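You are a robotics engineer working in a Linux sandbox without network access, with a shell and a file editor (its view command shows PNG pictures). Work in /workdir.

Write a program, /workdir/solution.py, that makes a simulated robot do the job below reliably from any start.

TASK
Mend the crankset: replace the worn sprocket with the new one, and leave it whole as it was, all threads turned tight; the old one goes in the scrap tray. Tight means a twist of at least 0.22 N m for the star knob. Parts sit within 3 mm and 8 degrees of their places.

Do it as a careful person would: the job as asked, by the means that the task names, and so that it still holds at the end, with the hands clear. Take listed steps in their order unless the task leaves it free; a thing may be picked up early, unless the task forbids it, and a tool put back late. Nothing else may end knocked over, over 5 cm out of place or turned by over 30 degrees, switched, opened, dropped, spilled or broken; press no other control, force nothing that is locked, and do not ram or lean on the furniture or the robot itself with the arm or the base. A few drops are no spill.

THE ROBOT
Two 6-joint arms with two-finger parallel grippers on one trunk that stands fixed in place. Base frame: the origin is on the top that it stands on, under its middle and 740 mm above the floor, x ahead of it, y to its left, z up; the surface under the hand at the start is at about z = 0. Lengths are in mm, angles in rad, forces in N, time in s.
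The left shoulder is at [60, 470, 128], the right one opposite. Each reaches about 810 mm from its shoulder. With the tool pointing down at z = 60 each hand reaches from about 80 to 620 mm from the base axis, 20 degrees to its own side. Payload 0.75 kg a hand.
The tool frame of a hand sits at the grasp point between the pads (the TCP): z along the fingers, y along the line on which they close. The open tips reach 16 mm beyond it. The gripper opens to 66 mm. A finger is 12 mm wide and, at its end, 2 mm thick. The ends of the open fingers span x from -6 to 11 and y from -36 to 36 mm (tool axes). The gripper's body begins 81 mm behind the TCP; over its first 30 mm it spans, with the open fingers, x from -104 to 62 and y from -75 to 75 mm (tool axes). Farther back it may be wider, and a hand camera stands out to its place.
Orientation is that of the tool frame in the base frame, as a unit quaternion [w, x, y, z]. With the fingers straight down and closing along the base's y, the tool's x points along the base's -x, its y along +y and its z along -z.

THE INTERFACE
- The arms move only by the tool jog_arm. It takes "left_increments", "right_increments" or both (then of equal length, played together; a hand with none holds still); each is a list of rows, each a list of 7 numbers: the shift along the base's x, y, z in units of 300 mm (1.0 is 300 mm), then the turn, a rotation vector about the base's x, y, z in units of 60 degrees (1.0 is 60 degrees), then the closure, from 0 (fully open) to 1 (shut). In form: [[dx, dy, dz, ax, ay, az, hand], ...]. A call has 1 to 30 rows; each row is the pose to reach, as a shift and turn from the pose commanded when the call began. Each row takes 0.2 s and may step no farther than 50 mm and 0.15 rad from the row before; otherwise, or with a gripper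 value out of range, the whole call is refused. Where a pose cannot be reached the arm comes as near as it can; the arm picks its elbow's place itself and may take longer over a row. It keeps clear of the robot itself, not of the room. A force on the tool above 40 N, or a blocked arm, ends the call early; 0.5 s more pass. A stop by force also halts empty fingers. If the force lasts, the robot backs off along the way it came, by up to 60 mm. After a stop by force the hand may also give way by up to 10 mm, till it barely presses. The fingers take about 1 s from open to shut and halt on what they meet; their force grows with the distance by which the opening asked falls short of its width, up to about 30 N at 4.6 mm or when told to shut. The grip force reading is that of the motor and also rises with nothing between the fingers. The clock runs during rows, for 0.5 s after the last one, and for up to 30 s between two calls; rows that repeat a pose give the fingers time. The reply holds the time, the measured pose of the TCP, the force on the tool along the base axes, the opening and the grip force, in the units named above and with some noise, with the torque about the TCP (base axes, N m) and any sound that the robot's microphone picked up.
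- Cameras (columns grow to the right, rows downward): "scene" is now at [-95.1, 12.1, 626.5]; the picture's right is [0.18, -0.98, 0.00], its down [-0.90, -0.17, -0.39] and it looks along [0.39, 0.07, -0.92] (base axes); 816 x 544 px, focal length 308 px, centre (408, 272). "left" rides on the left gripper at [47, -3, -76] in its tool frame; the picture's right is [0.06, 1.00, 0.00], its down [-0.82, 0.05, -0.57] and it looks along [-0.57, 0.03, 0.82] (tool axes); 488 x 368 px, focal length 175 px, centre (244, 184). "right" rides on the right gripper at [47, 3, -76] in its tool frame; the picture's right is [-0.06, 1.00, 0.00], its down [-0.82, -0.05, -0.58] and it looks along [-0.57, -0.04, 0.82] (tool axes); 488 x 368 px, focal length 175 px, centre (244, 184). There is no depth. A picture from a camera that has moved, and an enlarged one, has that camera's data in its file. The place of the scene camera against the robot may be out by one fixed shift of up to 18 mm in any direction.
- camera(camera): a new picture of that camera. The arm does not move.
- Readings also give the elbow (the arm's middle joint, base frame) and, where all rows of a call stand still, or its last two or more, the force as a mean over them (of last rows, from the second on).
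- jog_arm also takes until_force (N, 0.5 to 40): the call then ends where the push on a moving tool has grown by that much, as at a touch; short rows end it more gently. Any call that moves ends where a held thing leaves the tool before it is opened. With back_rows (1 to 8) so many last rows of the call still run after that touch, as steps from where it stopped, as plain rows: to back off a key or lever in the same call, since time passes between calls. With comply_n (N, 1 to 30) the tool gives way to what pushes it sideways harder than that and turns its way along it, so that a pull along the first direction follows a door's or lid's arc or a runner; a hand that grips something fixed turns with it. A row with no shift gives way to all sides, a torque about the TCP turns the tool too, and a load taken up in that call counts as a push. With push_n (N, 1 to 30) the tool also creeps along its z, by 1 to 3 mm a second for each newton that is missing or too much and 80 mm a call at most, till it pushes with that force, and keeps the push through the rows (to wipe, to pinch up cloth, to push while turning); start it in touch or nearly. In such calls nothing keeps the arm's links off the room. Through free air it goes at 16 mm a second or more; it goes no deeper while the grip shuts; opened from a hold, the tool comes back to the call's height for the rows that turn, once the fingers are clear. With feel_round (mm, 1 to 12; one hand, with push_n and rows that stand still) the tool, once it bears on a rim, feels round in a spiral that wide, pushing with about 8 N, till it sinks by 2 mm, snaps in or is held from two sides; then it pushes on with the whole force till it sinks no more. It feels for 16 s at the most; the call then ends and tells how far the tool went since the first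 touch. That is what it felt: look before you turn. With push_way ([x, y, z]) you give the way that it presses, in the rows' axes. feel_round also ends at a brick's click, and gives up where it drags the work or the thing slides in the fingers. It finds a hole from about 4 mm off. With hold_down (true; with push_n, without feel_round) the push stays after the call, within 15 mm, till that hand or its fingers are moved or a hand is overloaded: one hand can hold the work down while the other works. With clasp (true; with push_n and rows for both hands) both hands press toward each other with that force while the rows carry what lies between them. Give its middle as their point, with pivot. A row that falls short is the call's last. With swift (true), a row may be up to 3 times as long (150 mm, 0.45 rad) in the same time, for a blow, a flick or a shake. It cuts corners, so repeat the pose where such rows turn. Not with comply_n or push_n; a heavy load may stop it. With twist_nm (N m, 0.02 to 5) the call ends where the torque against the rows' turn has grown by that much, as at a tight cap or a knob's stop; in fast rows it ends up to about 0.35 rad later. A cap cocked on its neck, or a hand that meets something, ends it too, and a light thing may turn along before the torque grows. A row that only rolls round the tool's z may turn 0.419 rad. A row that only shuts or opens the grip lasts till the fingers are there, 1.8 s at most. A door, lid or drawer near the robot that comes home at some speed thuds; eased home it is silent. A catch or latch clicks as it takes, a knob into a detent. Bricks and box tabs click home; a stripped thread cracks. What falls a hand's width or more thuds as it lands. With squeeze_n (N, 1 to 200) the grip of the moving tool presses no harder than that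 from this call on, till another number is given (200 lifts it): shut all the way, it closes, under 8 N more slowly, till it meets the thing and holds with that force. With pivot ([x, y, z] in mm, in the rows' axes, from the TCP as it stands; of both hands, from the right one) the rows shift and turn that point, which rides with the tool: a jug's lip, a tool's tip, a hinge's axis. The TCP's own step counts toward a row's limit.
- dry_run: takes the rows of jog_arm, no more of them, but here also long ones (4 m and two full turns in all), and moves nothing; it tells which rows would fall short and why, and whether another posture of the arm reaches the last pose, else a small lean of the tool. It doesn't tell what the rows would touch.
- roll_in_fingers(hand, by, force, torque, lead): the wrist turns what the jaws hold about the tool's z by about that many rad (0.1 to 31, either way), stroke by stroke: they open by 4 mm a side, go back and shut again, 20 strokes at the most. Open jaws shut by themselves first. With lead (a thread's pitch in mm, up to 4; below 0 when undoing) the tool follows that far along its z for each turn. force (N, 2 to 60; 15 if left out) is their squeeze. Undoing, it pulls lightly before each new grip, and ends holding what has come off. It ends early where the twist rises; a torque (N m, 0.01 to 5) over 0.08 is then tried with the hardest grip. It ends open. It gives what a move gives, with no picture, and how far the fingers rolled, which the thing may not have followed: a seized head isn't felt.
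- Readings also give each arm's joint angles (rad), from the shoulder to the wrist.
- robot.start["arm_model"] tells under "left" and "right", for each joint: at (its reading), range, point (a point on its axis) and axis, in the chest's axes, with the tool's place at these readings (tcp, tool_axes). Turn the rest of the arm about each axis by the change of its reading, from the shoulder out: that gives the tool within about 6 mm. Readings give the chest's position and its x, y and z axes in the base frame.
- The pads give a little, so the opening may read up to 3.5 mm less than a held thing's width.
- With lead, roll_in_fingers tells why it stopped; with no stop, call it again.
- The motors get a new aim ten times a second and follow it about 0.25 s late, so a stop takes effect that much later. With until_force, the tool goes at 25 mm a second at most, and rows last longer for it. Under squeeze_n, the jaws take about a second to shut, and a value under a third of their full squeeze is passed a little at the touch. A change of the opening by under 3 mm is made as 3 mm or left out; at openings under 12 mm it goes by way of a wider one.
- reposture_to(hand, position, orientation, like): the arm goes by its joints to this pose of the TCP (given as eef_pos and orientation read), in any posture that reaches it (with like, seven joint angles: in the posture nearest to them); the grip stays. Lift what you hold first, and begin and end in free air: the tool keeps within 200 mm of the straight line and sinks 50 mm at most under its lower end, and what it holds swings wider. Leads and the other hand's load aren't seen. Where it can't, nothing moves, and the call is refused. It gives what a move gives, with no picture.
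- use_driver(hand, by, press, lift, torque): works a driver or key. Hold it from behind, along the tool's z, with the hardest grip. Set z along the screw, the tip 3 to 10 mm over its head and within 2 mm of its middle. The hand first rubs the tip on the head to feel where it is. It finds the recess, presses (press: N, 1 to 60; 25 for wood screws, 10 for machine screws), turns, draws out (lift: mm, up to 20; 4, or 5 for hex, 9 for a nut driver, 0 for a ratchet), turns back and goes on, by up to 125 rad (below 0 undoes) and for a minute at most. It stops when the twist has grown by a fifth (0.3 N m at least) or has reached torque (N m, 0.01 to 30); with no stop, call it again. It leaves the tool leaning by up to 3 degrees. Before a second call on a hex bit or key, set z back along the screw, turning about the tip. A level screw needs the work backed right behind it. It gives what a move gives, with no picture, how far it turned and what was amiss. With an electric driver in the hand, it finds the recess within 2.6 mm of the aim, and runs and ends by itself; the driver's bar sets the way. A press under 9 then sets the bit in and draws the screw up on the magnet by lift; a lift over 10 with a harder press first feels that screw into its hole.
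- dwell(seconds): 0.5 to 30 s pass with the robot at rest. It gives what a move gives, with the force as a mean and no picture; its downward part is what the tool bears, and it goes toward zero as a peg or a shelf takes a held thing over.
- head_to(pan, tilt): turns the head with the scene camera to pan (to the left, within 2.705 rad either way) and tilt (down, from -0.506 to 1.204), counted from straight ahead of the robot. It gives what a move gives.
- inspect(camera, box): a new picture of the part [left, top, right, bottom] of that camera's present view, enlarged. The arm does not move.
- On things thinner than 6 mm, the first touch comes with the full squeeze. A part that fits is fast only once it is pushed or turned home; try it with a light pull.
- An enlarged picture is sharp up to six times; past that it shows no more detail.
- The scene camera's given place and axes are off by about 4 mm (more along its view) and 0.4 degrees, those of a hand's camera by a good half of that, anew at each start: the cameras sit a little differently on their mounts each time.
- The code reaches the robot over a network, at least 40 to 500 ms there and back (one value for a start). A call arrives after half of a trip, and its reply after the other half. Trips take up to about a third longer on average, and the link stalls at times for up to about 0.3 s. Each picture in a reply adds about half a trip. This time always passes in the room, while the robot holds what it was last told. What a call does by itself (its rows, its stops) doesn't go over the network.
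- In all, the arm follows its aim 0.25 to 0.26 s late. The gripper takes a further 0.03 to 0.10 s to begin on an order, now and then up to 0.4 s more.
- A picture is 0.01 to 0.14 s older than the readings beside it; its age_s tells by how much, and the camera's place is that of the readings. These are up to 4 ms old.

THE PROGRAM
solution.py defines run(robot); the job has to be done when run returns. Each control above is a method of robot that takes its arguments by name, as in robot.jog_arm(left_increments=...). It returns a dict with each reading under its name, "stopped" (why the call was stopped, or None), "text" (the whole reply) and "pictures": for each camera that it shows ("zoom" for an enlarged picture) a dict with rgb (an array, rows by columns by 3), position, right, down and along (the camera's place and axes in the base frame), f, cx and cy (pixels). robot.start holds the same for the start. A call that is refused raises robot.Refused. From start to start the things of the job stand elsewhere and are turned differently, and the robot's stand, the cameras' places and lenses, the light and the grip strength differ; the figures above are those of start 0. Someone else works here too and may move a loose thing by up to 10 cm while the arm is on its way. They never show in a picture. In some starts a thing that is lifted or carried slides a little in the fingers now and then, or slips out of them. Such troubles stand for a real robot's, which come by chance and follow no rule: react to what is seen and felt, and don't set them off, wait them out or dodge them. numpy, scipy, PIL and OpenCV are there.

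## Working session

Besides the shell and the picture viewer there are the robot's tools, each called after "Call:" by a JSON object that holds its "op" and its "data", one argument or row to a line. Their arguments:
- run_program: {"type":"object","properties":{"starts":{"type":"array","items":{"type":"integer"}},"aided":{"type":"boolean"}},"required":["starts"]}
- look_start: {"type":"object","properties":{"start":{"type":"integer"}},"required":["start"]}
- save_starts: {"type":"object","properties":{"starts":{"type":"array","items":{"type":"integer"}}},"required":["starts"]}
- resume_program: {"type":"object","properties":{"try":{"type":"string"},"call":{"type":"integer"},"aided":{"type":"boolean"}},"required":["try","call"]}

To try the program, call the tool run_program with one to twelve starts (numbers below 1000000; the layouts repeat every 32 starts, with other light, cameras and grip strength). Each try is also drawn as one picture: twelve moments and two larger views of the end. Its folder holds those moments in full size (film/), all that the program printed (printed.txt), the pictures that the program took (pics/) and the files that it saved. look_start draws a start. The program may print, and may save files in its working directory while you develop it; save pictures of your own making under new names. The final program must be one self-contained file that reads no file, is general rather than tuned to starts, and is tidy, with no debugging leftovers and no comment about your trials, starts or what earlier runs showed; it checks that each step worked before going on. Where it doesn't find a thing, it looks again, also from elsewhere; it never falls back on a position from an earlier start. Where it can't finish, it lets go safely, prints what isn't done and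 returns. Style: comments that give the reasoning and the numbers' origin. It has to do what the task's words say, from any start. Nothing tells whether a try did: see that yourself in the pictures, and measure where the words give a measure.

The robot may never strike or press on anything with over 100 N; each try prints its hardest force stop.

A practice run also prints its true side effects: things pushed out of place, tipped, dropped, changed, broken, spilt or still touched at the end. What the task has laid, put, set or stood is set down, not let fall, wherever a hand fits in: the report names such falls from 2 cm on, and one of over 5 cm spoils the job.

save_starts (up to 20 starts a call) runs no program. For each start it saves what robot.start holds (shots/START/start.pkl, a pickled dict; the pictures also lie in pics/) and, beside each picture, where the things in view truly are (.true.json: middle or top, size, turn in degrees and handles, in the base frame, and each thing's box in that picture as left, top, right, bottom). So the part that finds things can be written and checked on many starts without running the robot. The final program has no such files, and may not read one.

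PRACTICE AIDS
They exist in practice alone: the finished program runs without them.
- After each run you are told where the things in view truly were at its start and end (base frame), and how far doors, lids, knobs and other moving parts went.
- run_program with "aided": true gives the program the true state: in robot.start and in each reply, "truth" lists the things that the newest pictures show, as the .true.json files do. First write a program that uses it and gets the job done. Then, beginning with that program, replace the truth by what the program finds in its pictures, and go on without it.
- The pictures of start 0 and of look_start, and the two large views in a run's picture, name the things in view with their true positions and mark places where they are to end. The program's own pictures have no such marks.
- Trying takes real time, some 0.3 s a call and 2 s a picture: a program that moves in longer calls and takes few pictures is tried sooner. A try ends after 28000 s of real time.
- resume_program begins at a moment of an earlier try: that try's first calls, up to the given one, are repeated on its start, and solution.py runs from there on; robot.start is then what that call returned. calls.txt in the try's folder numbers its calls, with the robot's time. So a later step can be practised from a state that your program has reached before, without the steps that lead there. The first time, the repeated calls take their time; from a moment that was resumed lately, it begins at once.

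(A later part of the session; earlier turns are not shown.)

```bash
cd /workdir && cat src/5_job.py
```

```text
# ------------------------------------------------------------------------------- bench

GOOD = 0.52     # share of matching edge points from which a fit is believed; wrong ones stay under 0.4


class Bench:
    """Where the things are, how they are found, and how the hands get about among them."""

    def __init__(self, robot):
        self.robot = robot
        self.parts = make_parts()
        self.knob, self.crank, self.spacer, self.worn, self.new, self.tray = self.parts
        self.arms = [Arm(robot, side) for side in ("left", "right")]
        self.main, self.helper = self.arms  # the arm at the crankset, and the other one
        self.stand = None                   # the pose of the stand, which is screwed to the bench
        self.scene = None                   # the latest picture of the scene camera
        self.scene_shift = np.zeros(3)      # of that camera against the main arm
        self.bare = None                    # maps of the empty bench and of the instruction card
        self.card = np.zeros(GRID.shape[:2], bool)

    def stack(self):
        return [part for part in self.parts if part.place == "shaft"]

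    def seated(self, part):
        part.place, part.pose = "shaft", raised(self.stand, part.seat)

    def other(self, arm):
        return self.helper if arm is self.main else self.main

    # -------------------------------------------------------------- finding things

    def look_at_scene(self, points=None):
        if points is None:
            view = self.scene = View(self.robot.camera(camera="scene")["pictures"]["scene"])
        else:
            box = self.scene.box_round(points)
            view = View(self.robot.inspect(camera="scene", box=box)["pictures"]["zoom"])
        view.pose[:3, 3] += self.scene_shift
        dev_look(None, view)  #DEV
        return view

    def find_crankset(self):
        """A red knob over a rusty disc, with an orange handle 100 mm off, that fits the outline."""
        stack = [self.worn, self.spacer, self.crank, self.knob]

        def outline(eye):
            crank, knob = [part.outline(eye - [0, 0, part.seat]) + [0, 0, part.seat, 0, 0, 0]
                           for part in (self.crank, self.knob)]
            return np.vstack([stand_outline(stack)(eye), crank[crank[:, 0] > 30], knob[::2]])
        for pan in (0.0, 0.4, -0.4):
            self.robot.head_to(pan=pan, tilt=1.2)
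            scene = self.look_at_scene()
            knobs, handles, discs = [TopView(scene, part.seat + part.colour[2][2]).patches(*part.colour[:2])
                                     for part in (self.knob, self.crank, self.worn)]
            trios = [(norm(k - d) + abs(norm(h - d) - 100), *(k + d) / 2, *(h - d))
                     for k in knobs for h in handles for d in discs]
            for _, x, y, dx, dy in sorted(trios)[:2]:
                guess = pose([x, y, 0], yaw=np.arctan2(dy, dx))
                view = self.look_at_scene(around(guess, 100, 130))
                T = search(view, outline, self.crank.turns(guess, 0.6), 30)
                T, quality = refine([view], outline, T, [20, 20, 20, 0.003, 0.003, 0.1])
                note("crankset", T[:3, 3], np.degrees(yaw_of(T)).round(1), round(quality, 2))  #DEV
                if quality > GOOD:
                    self.scene_shift[2] -= T[2, 3]
                    self.stand = level(T)
                    for part in stack:
                        self.seated(part)
                    return
        raise GiveUp("the crankset was not found")

    def spot(self, part, view, enlarge):
        """Look for a part on the bench: by its colour, then by its outline in an enlargement."""
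        colour, radius, patch = part.colour
        if part is self.tray:
            found = TopView(view, patch[2]).red_rectangle((158, 168))   # its walls add to its size
            part.pose = part.pose if found is None else found
            return
        known = [apply(other.pose, other.colour[2])[:2] for other in self.parts
                 if other is not part and other.pose is not None and other.colour[0] == colour]
        for x, y in TopView(view, patch[2]).patches(colour, radius, ~self.card):
            if any(norm(place - [x, y]) < 15 for place in known):
                continue
            close = enlarge(around(pose([x, y, 0]), radius + patch[0] + 25, 30))
            for other in self.stack():
                close.hide(other, other.pose)
            guesses = [T @ pose([-patch[0], 0, 0]) for T in part.turns(pose([x, y, 0]))]
            T = search(close, part.outline, guesses, 20)
            T, quality = refine([close], part.outline, T, [20, 20, 5, 0.01, 0.01, 0.1], level(T))
            note("spot", part.name, T[:3, 3], np.degrees(yaw_of(T)).round(), round(quality, 2))  #DEV
            if quality > GOOD and abs(T[2, 3]) < 15:
                part.place, part.pose = "bench", level(T)
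                return

    def still_there(self, part, view):
        colour, radius, patch = part.colour
        x, y, z = apply(part.pose, patch)
        return any(norm(found - [x, y]) < 15
                   for found in TopView(view, z).patches(colour, radius, ~self.card))

    def survey(self):
        """With the arms out of the way, note the bare bench and any part that has been moved."""
        for arm in self.arms:
            self.withdraw(arm)
        scene = self.look_at_scene()
        for part in self.parts:
            if part.place == "bench":
                if part.pose is None or part is self.tray or not self.still_there(part, scene):
                    self.spot(part, scene, self.look_at_scene)
        if self.new.pose is not None and not self.card.any():
            # The steel of the stand and of the new sprocket may gleam as white as the card.
            steel = [norm(GRID - T[:2, 3], axis=2) < r for T, r in ((self.stand, 100), (self.new.pose, 65))]
            self.card = TopView(scene, 0).white_sheets(np.any(steel, axis=0))
        self.bare = TopView(scene, 0, blur=1.5).bare()

    def find(self, part):
        """Find a part anew: with the scene camera, then with the hand's from several sides."""
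        part.place, part.pose = "bench", None
        self.survey()
        if part.pose is None:
            for pan in (0.5, -0.5, 0.0):
                self.robot.head_to(pan=pan, tilt=1.2)
                if part.pose is None:
                    self.spot(part, self.look_at_scene(), self.look_at_scene)
        arm = self.main
        for yaw in np.arange(6) * np.pi / 3:
            H = self.stand @ pose(yaw=yaw) @ downward([60, 0, 230], 0)
            if part.pose is None and arm.reaches(H[:2, 3], yaw_of(H), 230):
                if self.room().clearance(arm.shape(66), H[:2, 3], yaw_of(H), 230) > 10:
                    arm.open(66)
                    self.travel(arm, H)
                    self.spot(part, arm.look(), arm.look)
        if part.pose is None:
            raise GiveUp(f"the {part.name} was not found upright on the bench")

    def locate(self, arm, part, reach=20):
        """Measure a part on the bench from close above, where the arm's own error cancels."""
        view = arm.look(part.surroundings(part.pose, reach), past_load=True)
        guesses = part.turns(part.pose, 0.4 if part in (self.crank, self.tray) else np.pi)
        T = search(view, part.outline, guesses, reach)
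        T, quality = refine([view], part.outline, T, [20, 20, 3, 0.015, 0.015, 0.1],
                            at_height(T, part.pose[2, 3]))
        note("  locate", part.name, T[:3, 3], dev_err(T, part.pose), round(quality, 2), dev_true(part))  #DEV
        if quality > GOOD:
            part.pose = T
        return quality > GOOD

    def find_on_shaft(self, part):
        """Look for a part at any height on the shaft, from over it; tell whether it is there."""
        arm, heights, fits = self.main, np.arange(part.seat, STUD_TOP, 8), []
        self.travel(arm, self.stand @ downward([part.grip[0], 0, 168], 0))
        view = arm.look(np.vstack([part.surroundings(raised(self.stand, z), 8) for z in heights]))
        for z in heights:
            guess, outline = raised(self.stand, z), outline_on_shaft(part, z)
            T = search(view, outline, part.turns(guess, np.pi / 2 if z > SHOULDER - 8 else 0.1), 5)
            lean = 0.1 if part is self.crank else 0.02      # its handle's weight cants it
            fits.append(refine([view], outline, T, [2, 2, 6, lean, lean, 1], guess))
        T, quality = max(fits, key=lambda fit: fit[1] * (apart(fit[0], self.stand) < 4))
        note("  shaft", part.name, dev_err(T, raised(self.stand, part.seat)), round(quality, 2), dev_true(part))  #DEV
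        if quality > GOOD and apart(T, self.stand) < 4:
            part.place, part.pose = "shaft", T
            return True
        return False

    def measure_grip(self, arm):
        """Measure how the part sits in the fingers, for it may have slid."""
        part, guess = arm.part, arm.held()
        view = arm.look(part.surroundings(guess, 9))
        guesses = part.turns(guess, np.pi if part is self.knob else 0.1)
        if part is self.crank:              # it may tip between the pads
            guesses = [arm.hand() @ pose(axes=rotation([0, a, 0])) @ arm.in_hand
                       for a in np.linspace(-0.32, 0.32, 17)]
        outline = outline_on_shaft(part, guess[2, 3]) if apart(guess, self.stand) < 5 else part.outline
        T = search(view, outline, guesses, 8)
        lean = 0.01 if part in (self.knob, self.spacer) else 0.1
        T, quality = refine([view], outline, T, [3, 3, 3, lean, lean, 1], guess, part.grip * [1, 1, 0.6])
        note("  grip", part.name, dev_err(T, guess), (inv(arm.hand()) @ T)[:3, 3], round(quality, 2), arm.gap, dev_true(part))  #DEV
        if quality > GOOD:
            arm.in_hand = inv(arm.hand()) @ T

    def sight_stand(self, arm):
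        """Trim away what error the arm has here, by the stand as it now shows."""
        view = arm.look(apply(self.stand, rectangle(58, 78, 8, 2, 0)[:, :3]), past_load=True)
        T, quality = refine([view], stand_outline(self.stack()), self.stand, [1, 1, 1, 0.005, 0.005, 0.005],
                            pivot=(0, 0, 130), reaches=(10, 7, 5, 3, 2, 2))
        note("  stand", dev_err(T @ pose([0, 0, 104]), self.stand @ pose([0, 0, 104])), round(quality, 2))  #DEV
        if quality > GOOD:
            arm.trim = self.stand @ inv(T) @ arm.trim

    def calibrate(self, arm, outline, thing, size, above):
        """Calibrate an arm on a thing from poses round `above`, and give the thing's pose."""
        rise = min(60, arm.ceiling(above[:2, 3]) - above[2, 3] - 20)
        inward = (arm.shoulder - above[:3, 3]) * [1, 1, 0]
        inward *= 30 / norm(inward)
        arm.open(66)
        self.travel(arm, raised(above, rise))
        arm.find_aim()
        sightings, guess, camera_seated = [], thing, False
        for shift, yaw in (((0, 0, rise), 0), ((0, 0, 15), 0.7), (inward + [0, 0, 25], -0.7), (0, 0)):
            place, yaws = above[:3, 3] + shift, yaw_of(above) + np.linspace(yaw, 0, 5)
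            clear = self.room().clearance(arm.shape(), place[:2], yaws, place[2] + 10) > 8
            arm.move(downward(place, [*yaws[clear & arm.reaches(place, yaws, 0)], yaws[-1]][0]))
            camera_seated = camera_seated or arm.seat_camera()
            view = arm.look(around(thing, 105, 0))
            turns = [0] if sightings else np.linspace(-0.15, 0.15, 7)
            T = search(view, outline, [thing @ pose(yaw=a) for a in turns], 15 if sightings else 45)
            T, quality = refine([view], outline, T, [20, 20, 20, 0.1, 0.1, 0.1], reaches=(10, 8, 6, 4, 3, 2, 2))
            note("sighting", round(quality, 2))  #DEV
            if quality > GOOD:
                sightings.append((arm.q, inv(view.pose) @ T))
                thing = arm.calibrate(sightings, guess, size)
        arm.calibrated = len(sightings) >= 3
        return thing

    # -------------------------------------------------------------------- planning

    def room(self, without=None, planned=()):
        """The obstacles, but for one part, and with parts at `planned` poses as well."""
        # The trunk is a pole that leans backward from its foot; the arms have feet of their own.
        cylinders = [(0, 0, 56, 12), (0, 0, 34, 230)] + [(x, 0, 34, 700) for x in (-40, -80, -120, -160)]
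        for x, y, _ in (arm.shoulder for arm in self.arms):
            cylinders += [(x, y, 105, 30), (x, y, 65, 200), (x - 140, y, 60, 90)]
        bodies = [(self.stand, [(x, y, 30, 0, 11) for x in (-28, 0, 28) for y in (-48, -16, 16, 48)]),
                  (self.stand, [(0, 0, 48, 0, 36), (0, 0, 9, 0, STUD_TOP)])]
        bodies += [(part.pose, part.body) for part in self.parts
                   if part is not without and part.place != "hand" and part.pose is not None]
        bodies += [(T, part.body) for part, T in planned]
        for T, body in bodies:
            for x, y, r, _, top in body:
                x, y, top = apply(T, (x, y, top))
                cylinders.append((x, y, r, top))
        return Room(cylinders, self.card)

    def travel(self, arm, goal):
        """Go up, across and down to a hand pose, as low as keeps clear of everything."""
        room, shape = self.room(), arm.shape()

        def clearance(poses):
            places = np.array([H[:3, 3] for H in poses])
            yaws = np.array([yaw_of(H) for H in poses])
            return room.clearance(shape, places[:, :2], yaws, places[:, 2] - 5).min()

        def over(H, z):
            return at_height(H, min(z, arm.ceiling(H[:2, 3])))
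        for higher in (0, 60):
            start, ways = arm.hand(), []
            # A detour close by the shoulder leads round the card, which stands farther out.
            bearing = -1.25 * np.sign(arm.shoulder[1])
            roll = (arm.polar(start)[3] + arm.polar(goal)[3]) / 2
            detour = pose(arm.shoulder, yaw=bearing) @ downward([230, 0, 0], roll)
            # An end may lie close to the card or the pole; the way need not be clearer than that.
            enough = min(12, clearance([over(start, 200), over(goal, 200)]) - 4)
            lowest = max(start[2, 3], goal[2, 3]) + higher
            for z in np.arange(lowest, max(lowest, 325) + 1, 12):
                for stops in ([start, goal], [start, detour, goal]):
                    corners = [over(H, z) for H in stops]
                    poses = [H for a, b in zip(corners, corners[1:]) for H in arm.path(a, b, 12)]
                    ways.append((min(clearance(poses), enough), corners))
                if max(way[0] for way in ways) >= enough:
                    break
            corners = max(ways, key=lambda way: way[0])[1]
            note("  travel", goal[:3, 3].round(), np.degrees(yaw_of(goal)).round(), "z", corners[0][2, 3].round(), len(corners), round(max(way[0] for way in ways)), round(enough))  #DEV
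            if arm.move(*corners, goal):
                return
< truncated lines 265-402 >
...2, 3] > spot[2, 3] + 10:
            note("EARLY", arm.held()[:3, 3])  #DEV
            arm.rise(30)
            return False
        self.release(arm, place)
        part.pose = raised(level(part.pose), spot[2, 3])
        self.locate(arm, part)
        return True

    def park(self, arm, spot):
        for _ in range(3):
            if self.set_down(arm, spot, "bench"):
                return
            self.survey()
            spot = self.free_spot(arm, arm.part, between=arm.part is self.worn)
        raise GiveUp(f"the {arm.part.name} could not be set down")

    # --------------------------------------------------------- off and onto the shaft

    def take_off(self, part):
        """Draw the topmost part up off the shaft."""
        if part is self.knob:
            return self.unscrew_knob()
        arm = self.main
        H = self.stand @ downward(part.grip + [0, 0, part.pose[2, 3]], 0)
        for _ in range(3):
            arm.closure = 1 - (part.width + 20) / 66
            self.travel(arm, at_height(H, 160))
            self.sight_stand(arm)
            arm.reach(raised(H, 25), within=1.5)
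            arm.reach(H, within=0.5, step=6, free=False)
            if self.grasp(arm, part):
                return arm.move(at_height(H, STUD_TOP + 14 + part.grip[2]), step=4, free=False)
            arm.open(part.width + 20)
        raise GiveUp(f"the {part.name} could not be gripped on the shaft")

    def lined_up(self, z, yaw=0.0):
        """The hand's pose that holds its part in line with the shaft, the underside at height z."""
        arm = self.main
        turn = yaw_of(arm.held()) - yaw_of(arm.hand()) + yaw
        if arm.part is not self.knob:       # the hole is square
            turn -= wrap(turn, arm.part.period)
        return self.stand @ pose([0, 0, z], yaw=turn) @ inv(arm.in_hand)

    def bring_over_stud(self, yaw=0.0):
        """Hold the part just over the stud and measure it there; tell if it is still well held."""
        arm = self.main
        self.travel(arm, self.lined_up(STUD_TOP + 22, yaw))
        self.measure_grip(arm)
        if not arm.holds_well():
            return False
        arm.reach(self.lined_up(STUD_TOP + 6, yaw), within=1.2)
        if arm.part is not self.new:        # a sprocket hides the stand
            self.sight_stand(arm)
        self.measure_grip(arm)
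        return True

    def wiggle(self, H, size):
        """While pressing, lead the hole once round a circle of `size` mm and rock it about its axis."""
        arm, path = self.main, []
        hole, base = arm.in_hand[:3, 3], arm.joints_for(at_height(H, arm.hand()[2, 3] - 2), arm.q)
        for a in np.arange(11) * np.pi / 5:
            aside = apply(H, hole)[:2] + size * np.array([np.cos(a), np.sin(a)])
            path.append(arm.sideways(base + LAST_JOINT * 0.035 * size * np.sin(2.5 * a), aside, hole))
        arm.follow(path + [base], free=False)
        note("    wiggle", size, dev_err(arm.hand(), H), arm.force.round())  #DEV

    def put_on(self, part):
        """Slide the held part down the square shaft; if it gets to its seat, let go and say so."""
        arm = self.main
        for _ in range(2):
            if not self.bring_over_stud():
                break
            arm.reach(self.lined_up(STUD_TOP + 3), within=0.8)
            arm.reach(self.lined_up(SHOULDER + 2.5), within=0.3, step=3, free=False)
            sizes = [0.5, 0.9, 1.3, 1.8, 2.4]
            while not arm.lower(self.lined_up(SHOULDER - 6)) and sizes:
                self.wiggle(self.lined_up(SHOULDER), sizes.pop(0))
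            if part is self.crank:          # it may have tipped in the fingers and stayed on top
                self.measure_grip(arm)
            if arm.held()[2, 3] < SHOULDER - 2:
                for _ in range(3):
                    if not arm.lower(self.lined_up(part.seat + 2), push=6):
                        self.wiggle(self.lined_up(part.seat), 0.7)
                arm.lower(self.lined_up(part.seat - (1 if part is self.crank else 3)))
                self.measure_grip(arm)
                note("  seated", arm.held()[2, 3] - part.seat)  #DEV
                if arm.held()[2, 3] < part.seat + 4:
                    self.release(arm, "shaft")
                    return True
            note("AGAIN", part.name)  #DEV
            arm.rise(STUD_TOP + 14 - arm.held()[2, 3], step=4)
        return False

    # ------------------------------------------------------------------------ knob

    def knob_window(self):
        """The middle of the wrist's strokes, turned away from pole and card."""
        middles = np.array([0, 0.25, -0.25, 0.5, -0.5])
        yaws = yaw_of(self.stand) + middles[:, None] + np.linspace(-0.5, 0.5, 9) * STROKE
        xy = self.stand[:2, 3]
        room = self.room(without=self.knob).clearance(self.main.shape(KNOB_OPENING), xy, yaws, 180)
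        return middles[(np.minimum(room, 20) - 1000 * ~self.main.reaches(xy, yaws)).min(1).argmax()]

    def on_knob(self, yaw):
        """The hand's pose on the knob, which stands the higher the less of its thread is engaged."""
        rise = np.clip(STROKES - self.engaged, 0, STROKES) * PITCH * STROKE / (2 * np.pi)
        return self.stand @ downward(self.knob.grip + [0, 0, self.knob.seat + rise], yaw)

    def regrip_knob(self, yaw):
        """Open, turn the wrist back to where a stroke begins, and shut again."""
        arm, H = self.main, self.on_knob(yaw)
        if arm.closure == 1:
            arm.open(KNOB_OPENING)
            arm.roll(wrap(yaw_of(H) - yaw_of(arm.hand())), 0.38)
        if apart(arm.hand(), H) > 1.3 or abs(arm.hand()[2, 3] - H[2, 3]) > 2:
            arm.reach(H, within=0.8, step=6)
        arm.shut()
        if not self.knob.fills(arm.gap):
            raise Lost

    def comes_up(self):
        """Pull on the knob with about 12 N. If the thread holds it, ease off again."""
        arm = self.main
        aim, z = arm.aim, arm.hand()[2, 3]
        arm.rise(4, step=2)
        note("    pull", (arm.hand()[2, 3] - z).round(1), arm.force.round())  #DEV
        if arm.hand()[2, 3] - z > 2:
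            return True
        arm.send([aim])
        return False

    def unscrew_knob(self):
        arm, knob = self.main, self.knob
        yaw = self.knob_window() - STROKE / 2
        arm.closure = 1 - KNOB_OPENING / 66
        self.travel(arm, raised(self.on_knob(yaw), 45))
        arm.reach(raised(self.on_knob(yaw), 28), within=1.5)
        while self.engaged > -STROKES:
            self.regrip_knob(yaw)
            arm.roll(STROKE)
            self.engaged -= 1
            note("  undo", self.engaged, arm.gap, dev_err(arm.hand(), self.on_knob(yaw))[:5], arm.force.round(), arm.twist)  #DEV
            # Once it may be free it is not let go before a pull has shown that it still holds.
            if self.engaged < 6 and self.comes_up():
                self.engaged, knob.pose = 0, pose(arm.hand()[:3, 3] - knob.grip)
                if not self.grasp(arm, knob):
                    raise Lost
                return arm.rise(16, step=4)
        raise GiveUp("the star knob did not come off")

    def start_thread(self, yaw):
        """Set the held knob on the stud and give it a stroke under a light push; tell if it took."""
        arm = self.main
        for _ in range(4):
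            if not self.bring_over_stud(yaw):
                break
            arm.reach(self.lined_up(STUD_TOP + 2.5, yaw), within=0.3, step=3, free=False)
            arm.lower(self.lined_up(self.knob.seat, yaw))
            self.wiggle(self.lined_up(STUD_TOP, yaw), 0.8)
            base, hole = arm.joints_for(raised(arm.hand(), -2), arm.q), arm.in_hand[:3, 3]
            arm.follow([arm.sideways(base - a * LAST_JOINT, self.stand[:2, 3], hole)
                        for a in np.linspace(0, STROKE, 17)], free=False)
            note("  started", arm.held()[:3, 3] - self.stand[:3, 3], arm.force.round(), arm.twist)  #DEV
            if not self.comes_up():
                self.engaged = 1
                self.seated(self.knob)
                return True
            note("AGAIN knob")  #DEV
            arm.rise(15, step=4)
        return False

    def screw_on_knob(self):
        """Screw the held knob on and tighten it; tell whether it is on."""
        arm, yaw = self.main, self.knob_window() + STROKE / 2
        if not self.start_thread(yaw):
            return False
        running, twist = [], 0              # readings of mere friction; the most twist beyond it
        while twist < TIGHT:
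            if self.engaged > 2 * STROKES:
                raise GiveUp("the star knob did not come tight")
            self.regrip_knob(yaw)
            turned = 0
            while turned < STROKE - 0.01 and twist < TIGHT:
                # On its seat the twist grows by up to 6 N m per rad, so near it the steps are small.
                step = STROKE if self.engaged < STROKES - 2 else STROKE / 21 if twist < 0.12 else 0.03
                arm.roll(-step)
                turned += step
                if step == STROKE:
                    running.append(arm.twist)
                twist = max(twist, arm.twist - min(np.median(running), 0.3))
                note("  tighten", self.engaged, round(turned, 2), arm.gap, arm.force.round(), arm.twist, ((arm.aim - arm.q)[5] * 1e3).round(1))  #DEV
            self.engaged += 1
        note("  TIGHT", self.engaged - 1 + round(turned / STROKE, 1), arm.twist, np.median(running))  #DEV
        arm.open(KNOB_OPENING)
        arm.rise(45)
        return True

    # ----------------------------------------------------------------------- steps
    # A step starts from wherever its part is, and tells whether it has been seen to succeed.

    def remove(self, part):
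        if part.place == "shaft":
            self.survey()
            part.spot = self.parking_spot(part)
            self.take_off(part)
            self.park(self.main, part.spot)
        return True

    def is_home(self, part):
        # A knob that binds early sits askew in its thread, or on a stack that is too high.
        return (part.place == "shaft" and part.pose[2, 3] - self.stand[2, 3] < part.seat + 4
                and (part is not self.knob or self.engaged > STROKES - 3))

    def fit(self, part):
        if self.is_home(part):
            return True
        if part.place == "shaft":
            self.take_off(part)
        else:
            self.pick_up(self.main, part)
        if self.screw_on_knob() if part is self.knob else self.put_on(part):
            self.find_on_shaft(part)
        else:
            self.park(self.main, part.spot)     # a new grip from the bench holds it straight again
        if self.is_home(part):
            self.seated(part)
        return self.is_home(part)

    def find_tray(self, arm, yaw):
        """Measure the tray with the hand's camera, which has to stand over its far half for that."""
        for _ in range(4):
            before = self.tray.pose
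            self.travel(arm, pose(before[:3, 3], yaw=yaw) @ downward([-25, 0, 90], 0))
            if not self.locate(arm, self.tray, reach=60):
                self.survey()
            if apart(self.tray.pose, before) < 15:
                return

    def scrap(self, part):
        self.survey()
        arm = max(self.arms, key=lambda arm: arm.ceiling(self.tray.pose[:2, 3]))
        self.pick_up(arm, part)
        yaw = self.tray_yaw(arm)
        self.find_tray(arm, yaw)
        if not self.set_down(arm, pose([*self.tray.pose[:2, 3], TRAY_FLOOR], yaw=yaw), "tray"):
            self.park(arm, part.spot)
            return False
        self.find_tray(arm, yaw)
        if apart(part.pose, self.tray.pose) > 45:       # in a corner it is 30 mm off the middle
            self.find(part)
        return part.place == "tray"

    def tray_yaw(self, arm):
        xy = self.tray.pose[:2, 3]
        yaws = yaw_of(self.tray.pose) + np.arange(4) * np.pi / 2
        room = self.room().clearance(arm.shape(66), xy, yaws, 90)
        score = np.minimum(room, 40) - 4 * abs(wrap(yaws - yaw_of(arm.hand())))
        return yaws[(score - 1000 * ~(arm.reaches(xy, yaws + 0.2) & arm.reaches(xy, yaws - 0.2))).argmax()]

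    def recover(self, part):
        """The part has slipped from the fingers: back off and see where it went."""
        arm = next((arm for arm in self.arms if arm.part), self.main)
        note("LOST", part.name, arm.hand()[:3, 3])  #DEV
        near_shaft = arm is self.main and apart(arm.hand(), self.stand) < part.grip[0] + 60
        arm.open(part.width + 20)
        arm.rise(45)
        if not arm.aim_known:
            self.withdraw(arm)
        if not (near_shaft and self.find_on_shaft(part)):
            self.find(part)

    def prepare(self):
        """Find everything, and calibrate the arm at the crankset on it."""
        self.find_crankset()
        self.main, self.helper = sorted(self.arms, key=lambda arm: -arm.ceiling(self.stand[:2, 3]))
        self.survey()
        for z in (178, 200, 225):
            above = self.stand @ downward([0, 0, z], 0)
            stand = self.calibrate(self.main, stand_outline(self.stack()), self.stand, 120, above)
            if self.main.calibrated:
                break
        else:
            raise GiveUp("the hand's camera did not find the crankset")
        shift = (stand - self.stand)[:3, 3]
        self.scene_shift += shift
        self.stand = stand
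        for part in self.parts:
            if part.place == "shaft":
                self.seated(part)
            elif part.pose is None:
                self.find(part)
            else:
                part.pose = pose(shift) @ part.pose

    def work(self):
        self.prepare()
        while self.steps:
            step, part = self.steps[0]
            for _ in range(6):
                try:
                    note("==", step.__name__, part.name)  #DEV
                    if step(part):
                        break
                except Lost:
                    self.recover(part)
            else:
                raise GiveUp(f"six attempts to {step.__name__} the {part.name} failed")
            self.steps.pop(0)

    def clear_hands(self):
        """Set down what is still held, and take the hands away."""
        for arm in self.arms:
            try:
                if arm.part:
                    self.park(arm, arm.part.spot)
                if arm.closure == 1:
                    arm.open(KNOB_OPENING)
                self.withdraw(arm)
            except (GiveUp, Lost, self.robot.Refused) as reason:
                print(f"The {arm.side} hand could not be cleared: {reason!r}")


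def run(robot):
    job = Job(robot)
    try:
        job.work()
        print("The new sprocket is on, the star knob is tight and the worn one is in the tray.")
    except (GiveUp, robot.Refused) as reason:
        not_done = "; ".join(f"{step.__name__} the {part.name}" for step, part in job.steps)
        print(f"Stopped: {reason}. Not done: {not_done}.")
    job.clear_hands()
```

```bash
cd /workdir && cat src/4_arm.py
```

```text
# --------------------------------------------------------------------------------- arm

JOINTS = [0, 1, 3, 4, 5, 6]     # the model lists seven, of which the third is locked
LAST_JOINT = np.eye(6)[5]
ROLL_LIMIT = 2.85               # of the last joint, 0.2 rad short of its stop
# How far each joint's aim must lead before its friction gives way; refined while working.
FRICTION = np.array([2.5, 13.5, 9.0, 3.5, 6.0, 2.0]) / 1000
# Likely sizes of an arm's errors: six joint offsets, the camera's seat against the fingers
# (once measured on them), its turn in the mount, and the sag of shoulder and elbow.
ERROR_SIZES = np.r_[0.015, 0.01, 0.01, 0.03, 0.02, 0.06, 0.4, 0.2, 0.5, [0.004] * 3, 0.01, 0.01]


class Lost(Exception):
    """The part is no longer in the fingers."""


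class Arm:
    """One arm with its gripper and camera.

    Paths are planned in joint angles, where friction can be allowed for, and are sent as
    the tool poses of these angles. `q` is the reading and `aim` what was last commanded.
    """

    def __init__(self, robot, side):
        self.robot, self.side = robot, side
        model, chest = robot.start["arm_model"][side], np.array(robot.start["chest position"])
        axes = np.array(model["axis"])[JOINTS]
        # The arms are mirror images. Here the last joint of both counts anticlockwise from above.
        self.senses = np.r_[np.ones(5), np.sign(axes[5, 2])]
        self.axes = self.senses[:, None] * axes / norm(axes, axis=1, keepdims=True)
        self.points = np.array(model["point"])[JOINTS] + chest
        self.shoulder = self.points[1]
        self.q_model = self.senses * np.array(model["at"])[JOINTS]
        self.tool = pose(model["tcp"] + chest, nearest_rotation(np.transpose(model["tool_axes"])))
        self.wide = View(robot.start["pictures"][side])
        self.mount = inv(self.tool) @ self.wide.pose
        self.rest = downward([self.shoulder[0] + 235, self.shoulder[1], 315], 0)
        self.errors = np.zeros(len(ERROR_SIZES))
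        self.trim = np.eye(4)               # what remains of the error at the shaft
        self.calibrated = self.aim_known = False
        self.read(robot.start)
        self.aim = self.q.copy()
        self.closure = 0.0
        # Each joint rests with aim - q within sag +- friction. These two are tracked per joint.
        self.band = np.column_stack([np.zeros(6), FRICTION])
        self.band_doubt = np.array([np.diag([w, 0.4 * w]) ** 2 for w in FRICTION])
        self.part = self.in_hand = None     # what it holds, and that part's pose in the tool frame

    # ------------------------------------------------------------------ kinematics

    def forward(self, q):
        """The tool's nominal pose at these angles, and its Jacobian."""
        T, columns = np.eye(4), []
        for R, axis, point in zip(rotation(self.axes * (q - self.q_model)[:, None]), self.axes, self.points):
            columns.append((T[:3, :3] @ axis, apply(T, point)))
            T = T @ pose(point - R @ point, R)
        T = T @ self.tool
        axes, points = np.array(columns).transpose(1, 0, 2)
        return T, np.hstack([np.cross(axes, T[:3, 3] - points), axes]).T

    def inverse(self, goal, q):
        for _ in range(30):
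            T, J = self.forward(q)
            miss = np.r_[goal[:3, 3] - T[:3, 3], rotvec(goal[:3, :3] @ T[:3, :3].T)]
            step = np.linalg.lstsq(J, miss, rcond=None)[0]
            q = q + step / max(1, abs(step).max() / 0.3)
            if abs(step).max() < 1e-4:
                break
        return q

    def offsets(self, q, errors):
        stretch = (norm((self.forward(q)[0][:3, 3] - self.shoulder)[:2]) - 280) / 300
        return errors[:6] + stretch * np.r_[0, errors[12:14], 0, 0, 0]

    def hand(self, q=None):
        """Where the fingers truly are, as far as is known."""
        q = self.q if q is None else q
        return self.trim @ self.forward(q + self.offsets(q, self.errors))[0]

    def camera(self, q, errors):
        tool = self.forward(q + self.offsets(q, errors))[0]
        return self.trim @ tool @ pose(errors[6:9]) @ self.mount @ pose(axes=rotation(errors[9:12]))

    def joints_for(self, H, near):
        q = self.inverse(inv(self.trim) @ H, near + self.errors[:6])
        return q - self.offsets(q - self.errors[:6], self.errors)

    def sideways(self, q, xy, point=(0, 0, 0)):
        """Change q so that a point of the hand comes over xy, by the base and wrist joints alone.

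        These two follow steps of a tenth of a millimetre; shoulder and elbow stick and jump.
        """
        q = q.copy()
        q[[0, 4]] += np.linalg.solve(self.forward(q)[1][:2, [0, 4]], xy - apply(self.hand(q), point)[:2])
        return q

    def polar(self, H):
        """A hand pose as bearing and distance from the shoulder, height, roll and lean."""
        x, y = H[:2, 3] - self.shoulder[:2]
        bearing, yaw = np.arctan2(y, x), yaw_of(H)
        lean = rotvec(H @ downward((0, 0, 0), yaw).T)
        return np.r_[bearing, np.hypot(x, y), H[2, 3], wrap(yaw - bearing), lean]

    def path(self, A, B, step):
        """Poses from A to B round the shoulder, which never cross the last joint's stop."""
        a, b = self.polar(A), self.polar(B)
        d = b - a
        rows = max(norm([d[0] * max(a[1], b[1]), d[1], d[2]]) / step,
                   abs(d[0] + d[3]) / 0.12, norm(d[4:]) / 0.04, 1)
        poses = []
        for bearing, distance, z, roll, *lean in np.linspace(a, b, int(np.ceil(rows)) + 1)[1:]:
            xy = self.shoulder[:2] + distance * np.array([np.cos(bearing), np.sin(bearing)])
            poses.append(pose([*xy, z], rotation(lean)) @ downward((0, 0, 0), bearing + roll))
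        return poses

    def ceiling(self, xy):
        """The greatest height of the TCP over xy. From the arm model: with the hand pointing
        down the wrist is 200 mm over the TCP, and at most 606 mm from the shoulder."""
        distance = norm(np.asarray(xy)[..., :2] - self.shoulder[:2], axis=-1)
        return self.shoulder[2] - 200 + np.sqrt(np.maximum(592 ** 2 - distance ** 2, 0))

    def reaches(self, xy, yaw=None, z=100):
        x, y = np.moveaxis(np.asarray(xy)[..., :2] - self.shoulder[:2], -1, 0)
        within = (np.hypot(x, y) > 135) & (self.ceiling(xy) > z)
        return within if yaw is None else within & (abs(wrap(yaw - np.arctan2(y, x))) < ROLL_LIMIT)

    def shape(self, gap=None):
        """The hand and its load as cylinders (ahead, left, radius, bottom) about the TCP."""
        g = (max(self.gap, 66 * (1 - self.closure)) if gap is None else gap) / 2
        finger = [(0, g + 3, 8, -16), (0, g + 8, 13, -2), (5, g + 14, 20, 18), (5, g + 30, 26, 40)]
        body = [(0, 0, 40, 55), (-45, 0, 22, 62), (45, 0, 28, 78), (80, 0, 28, 78)]
        cylinders = body + [(x, side * y, r, z) for x, y, r, z in finger for side in (1, -1)]
        if self.part:
            for x, y, r, bottom, _ in self.part.body:
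                x, y, z = apply(self.in_hand, (x, y, bottom))
                cylinders.append((-x, y, r, -z))
        return cylinders

    # --------------------------------------------------------------------- sensing

    def read(self, reply):
        def reading(name):
            return np.array(reply[f"{self.side}_{name}"])
        # The tool's pose is given more finely than the joint angles, which only seed the solution.
        axes = Rotation.from_quat(np.roll(reading("orientation"), -1)).as_matrix()
        seed = self.senses * reading("joint angles")[JOINTS]
        self.q = self.inverse(pose(reading("eef_pos"), axes), seed)
        self.twist = float(reading("wrist_torque")[2])
        self.gap = float(reading("finger_gap"))
        self.force = reading("wrist_force")  #DEV

    def look(self, points=None, past_load=False):
        """A picture of the hand's camera, enlarged to these points. The fingers are left out,
        and with `past_load` also what they hold."""
        self.wide.pose = self.camera(self.q, self.errors)
        box = None if points is None else self.wide.box_round(points)
        if box is None or box[2] - box[0] > 0.9 * self.wide.size[0]:
            view = View(self.robot.camera(camera=self.side)["pictures"][self.side])
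        else:
            view = View(self.robot.inspect(camera=self.side, box=box)["pictures"]["zoom"])
        self.q = self.inverse(view.pose @ inv(self.mount), self.q)
        view.pose = self.camera(self.q, self.errors)
        g = self.gap / 2 - 0.7
        finger = np.array([(7, g, 17), (7, g + 6.5, 17), (17, g + 28, -33), (17, 90, -40),
                           (-28, 90, -50), (-29, g + 7, -50), (-3.5, g, 17)])
        for side in (1, -1):
            view.cover(apply(self.hand(), finger * [1, side, 1]), convex=False)
        if past_load and self.part:
            view.hide(self.part, self.held())
        dev_look(self, view)  #DEV
        return view

    def held(self):
        """The pose of the part in the fingers."""
        return self.hand() @ self.in_hand

    def holds_well(self):
        """The pads cover about 15 mm of a part; after a slide of half that it wants a new grip."""
        return norm(apply(self.in_hand, self.part.grip)) < 8 and np.pi - tilt_of(self.in_hand) < 0.2

    # ---------------------------------------------------------------------- moving

    def send(self, aims, **options):
        """Play these joint aims, one a row, with rows put in where a step would be too long."""
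        rows, last = [], self.aim
        for aim in aims:
            step = inv(self.forward(last)[0]) @ self.forward(aim)[0]
            most = 0.4 if np.array_equal(aim[:5], last[:5]) else 0.14
            count = 1 + int(max(norm(step[:3, 3]) / 48, norm(rotvec(step)) / most))
            rows += list(np.linspace(last, aim, count + 1)[1:])
            last = aim
        for call in np.array_split(rows, (len(rows) + 29) // 30):
            start = self.forward(self.aim)[0]
            increments = [np.r_[(T[:3, 3] - start[:3, 3]) / 300,
                                rotvec(T[:3, :3] @ start[:3, :3].T) * 3 / np.pi, self.closure].tolist()
                          for T in (self.forward(aim)[0] for aim in call)]
            reply = self.robot.jog_arm(**{f"{self.side}_increments": increments}, **options)
            self.read(reply)
            self.aim = call[-1]
            if reply["stopped"]:
                note("STOPPED", reply["stopped"], self.hand()[:3, 3])  #DEV
                self.aim, self.aim_known = self.q.copy(), False
            if self.part and self.gap < 0.5 * self.part.width:
                raise Lost
            if reply["stopped"]:
                return False
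        return True

    def follow(self, path, free=True, eagerness=8):
        """Move through these joint angles, each joint's aim leading by its friction."""
        sag, friction = self.band.T
        start = last = self.q
        lead, aims = np.clip(self.aim - self.q - sag, -friction, friction), []
        for q in path:
            lead = np.clip(lead + eagerness * (q - last), -friction, friction)
            aims.append(q + sag + lead)
            last = q
        done = self.send(aims + aims[-1:] * 2)
        if done and free:
            self.learn_band(np.sign(lead) * (abs(lead) >= friction) * (abs(self.q - start) > 0.002))
        return done

    def learn_band(self, directions):
        """A joint that has slid through free air rests at the edge of its band: a Kalman update."""
        for j, way in enumerate(directions):
            lead, (sag, friction), doubt = self.aim[j] - self.q[j], self.band[j], self.band_doubt[j]
            doubt += np.diag([0.08 * FRICTION[j], 0.03 * FRICTION[j]]) ** 2
            if abs(lead - sag) > friction:
                way = np.sign(lead - sag)
            if way:
                row = np.array([1, way])
                gain = doubt @ row / (row @ doubt @ row + (0.1 * FRICTION[j] + 0.0003) ** 2)
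                self.band[j] += gain * np.clip(lead - row @ self.band[j], -FRICTION[j], FRICTION[j])
                self.band[j, 1] = np.clip(self.band[j, 1], 0.2 * FRICTION[j], 2.5 * FRICTION[j])
                doubt -= np.outer(gain, row @ doubt)

    def move(self, *corners, step=25, free=True):
        """Go through these hand poses, at `step` mm a row."""
        here, q, path = self.hand(), self.q, []
        for corner in corners:
            path += path[-1:]               # a pause, or the lagging arm would cut the corner
            for H in self.path(here, corner, step):
                q = self.joints_for(H, q)
                path.append(q)
            here = corner
        return self.follow(path, free)

    def rise(self, by, step=10):
        H = self.hand()
        self.move(at_height(H, min(H[2, 3] + by, self.ceiling(H[:2, 3]))), step=step, free=False)

    def reach(self, H, within=0.8, step=10, free=True):
        """Go to H and correct until the TCP, or the held part's hole, is `within` mm sideways."""
        point = self.in_hand[:3, 3] if self.part else (0, 0, 0)
        goal = apply(H, point)[:2]
        if norm((H - self.hand())[:3, 3]) > 3 or norm(rotvec(inv(H) @ self.hand())) > 0.02:
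            if not self.move(H, step=step, free=free):
                return
        for attempt in range(6):
            change = self.joints_for(H, self.q) - self.q
            # The sticky joints are left alone when nearly right, and more so with each attempt.
            change[abs(change) < (1 + 0.5 * attempt) * np.array([0, 3, 3, 4, 0, 4]) / 1000] = 0
            if norm(apply(self.hand(), point)[:2] - goal) < within and not change[[1, 2, 3, 5]].any():
                break
            change = self.sideways(self.q + change, goal, point) - self.q
            if not self.follow([self.q + change * (abs(change) > 0.0004)], free, eagerness=100):
                break
        note("    reach", attempt, dev_err(self.hand(), H), self.force.round())  #DEV

    def lower(self, H, push=2.5):
        """Sink toward H, never aiming more than `push` mm (about 3 N each) below the hand.
        Tell whether it got there; if not, the hand stays pressing on what stopped it."""
        while True:
            z = self.hand()[2, 3]
            if z < H[2, 3] + 1.5:
                return True
            step = min(push, z - H[2, 3] + 0.5)
            self.move(at_height(H, z - step), step=3, free=False)
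            note("    lower", round(step, 1), dev_err(self.hand(), H), self.force.round())  #DEV
            if z - self.hand()[2, 3] < 0.3 * step:
                return False

    def roll(self, angle, rate=0.3):
        """Turn the last joint alone, anticlockwise seen from above, at `rate` rad a row."""
        turns = np.linspace(0, angle, int(np.ceil(abs(angle) / rate)) + 1)[1:]
        return self.send([self.aim + t * LAST_JOINT for t in [*turns, angle]])

    def open(self, gap):
        self.part, self.closure = None, max(0.0, 1 - gap / 66)
        self.send([self.aim])

    def shut(self, **options):
        self.closure = 1.0
        self.send([self.aim] * 2, **options)

    # ----------------------------------------------------------------- calibration

    def find_aim(self):
        """Find the commanded pose, which rows count from but no reading tells. Needs free air.

        A fading shake leaves every joint in the middle of its friction band. Of the lean that
        then remains, the part that turns with the hand is an error of `aim`; the rest is sag.
        """
        swing = np.array([8, 25, 18, 12, 16, 8]) / 1000
        middle = np.clip(self.q[5], 1 - ROLL_LIMIT, ROLL_LIMIT - 1)
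        system, leans = [], []
        for roll in (middle - 1, middle + 1):
            self.roll(roll - self.aim[5])
            self.send([self.aim + swing * (-1) ** k * (1 - k / 13) for k in range(14) for _ in range(2)])
            commanded = self.forward(self.aim)[0][:3, :3]
            system.append(np.hstack([commanded[:2, :2], np.eye(2)]))
            leans += list(rotvec(self.forward(self.q)[0][:3, :3] @ commanded.T)[:2])
        error = np.r_[np.linalg.solve(np.vstack(system), leans)[:2], 0]
        self.aim = self.inverse(self.forward(self.aim)[0] @ pose(axes=rotation(error)), self.aim)
        self.band[:, 0] = self.aim - self.q
        self.aim_known = True
        note("aim", error * 1e3, self.band.T * 1e3)  #DEV

    def seat_camera(self):
        """Measure the camera's place against the fingertips that it sees."""
        tips = finger_outline(self.gap)
        view = self.look(apply(self.hand(), np.vstack([1.2 * tips[:, :3] + [x, 0, 0] for x in (-10, 10)])))
        view.pose, view.open[3:-3, 3:-3] = self.mount, 1
        T = search(view, lambda eye: tips, [np.eye(4)], 6)
        T, quality = refine([view], lambda eye: tips, T, [5, 5, 5, 0.001, 0.001, 0.001], reaches=(6, 4, 3, 2, 2))
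        note("seat", -T[:3, 3], quality)  #DEV
        if quality > 0.5:
            self.errors[6:9] = -T[:3, 3]
        return quality > 0.5

    def calibrate(self, sightings, guess, size):
        """Fit the arm's errors to sightings (q, pose in the camera's frame) of a thing of about
        that size which lies level on the bench, and give that thing's pose."""
        expected = np.r_[np.zeros(6), self.errors[6:9], np.zeros(9)]
        sizes = np.r_[ERROR_SIZES, 15, 15, 1, 1.8 / size]
        middle = pose([0, 0, 0.65 * size])

        def thing(x):
            return pose(x[14:17]) @ guess @ pose(yaw=x[17])

        def misses(x):
            rows = []
            for q, seen in sightings:       # their own scatter is 0.25 mm
                miss = inv(thing(x) @ middle) @ self.camera(q, x) @ seen @ middle
                rows += [miss[:3, 3] / 0.25, size * rotvec(miss) / 0.25]
            return np.concatenate(rows + [(x - expected) / sizes])
        x = least_squares(misses, np.r_[self.errors, np.zeros(4)], x_scale=sizes, loss="soft_l1", f_scale=2).x
        self.errors = x[:14]
        note("calib", np.degrees(x[:6]), x[6:9], thing(x)[:3, 3], np.degrees(yaw_of(thing(x))).round(1), "rms", misses(x)[:-18].std().round(2))  #DEV
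        return thing(x)


class Room:
    """The heights of all that stands on the bench, to keep the hands clear of it."""

    def __init__(self, cylinders, card):
        heights = np.where(card, 270.0, 0.0)
        for x, y, r, top in sorted(cylinders, key=lambda c: c[3]):
            row, column = cell_of((x, y))
            cv2.circle(heights, (int(column), int(row)), int(round(r / CELL)), round(top), -1)
        self.levels = np.unique(heights)[:-1]
        self.heights = heights  #DEV
        self.distances = np.array([distance_to(heights > level) for level in self.levels])

    def clearance(self, shape, xy, yaw, z):
        """Least sideways gap between a hand's cylinders and all that comes within 6 mm under them."""
        ahead = np.stack([np.cos(yaw), np.sin(yaw)], -1)
        least = np.inf
        for x, y, r, bottom in shape:
            level = np.searchsorted(self.levels, np.clip(z + bottom - 6, 0, 600), side="right") - 1
            centre = xy + x * ahead + y * ahead[..., ::-1] * [-1, 1]
            least = np.minimum(least, self.distances[(level, *cell_of(centre))] - r)
        return least
```

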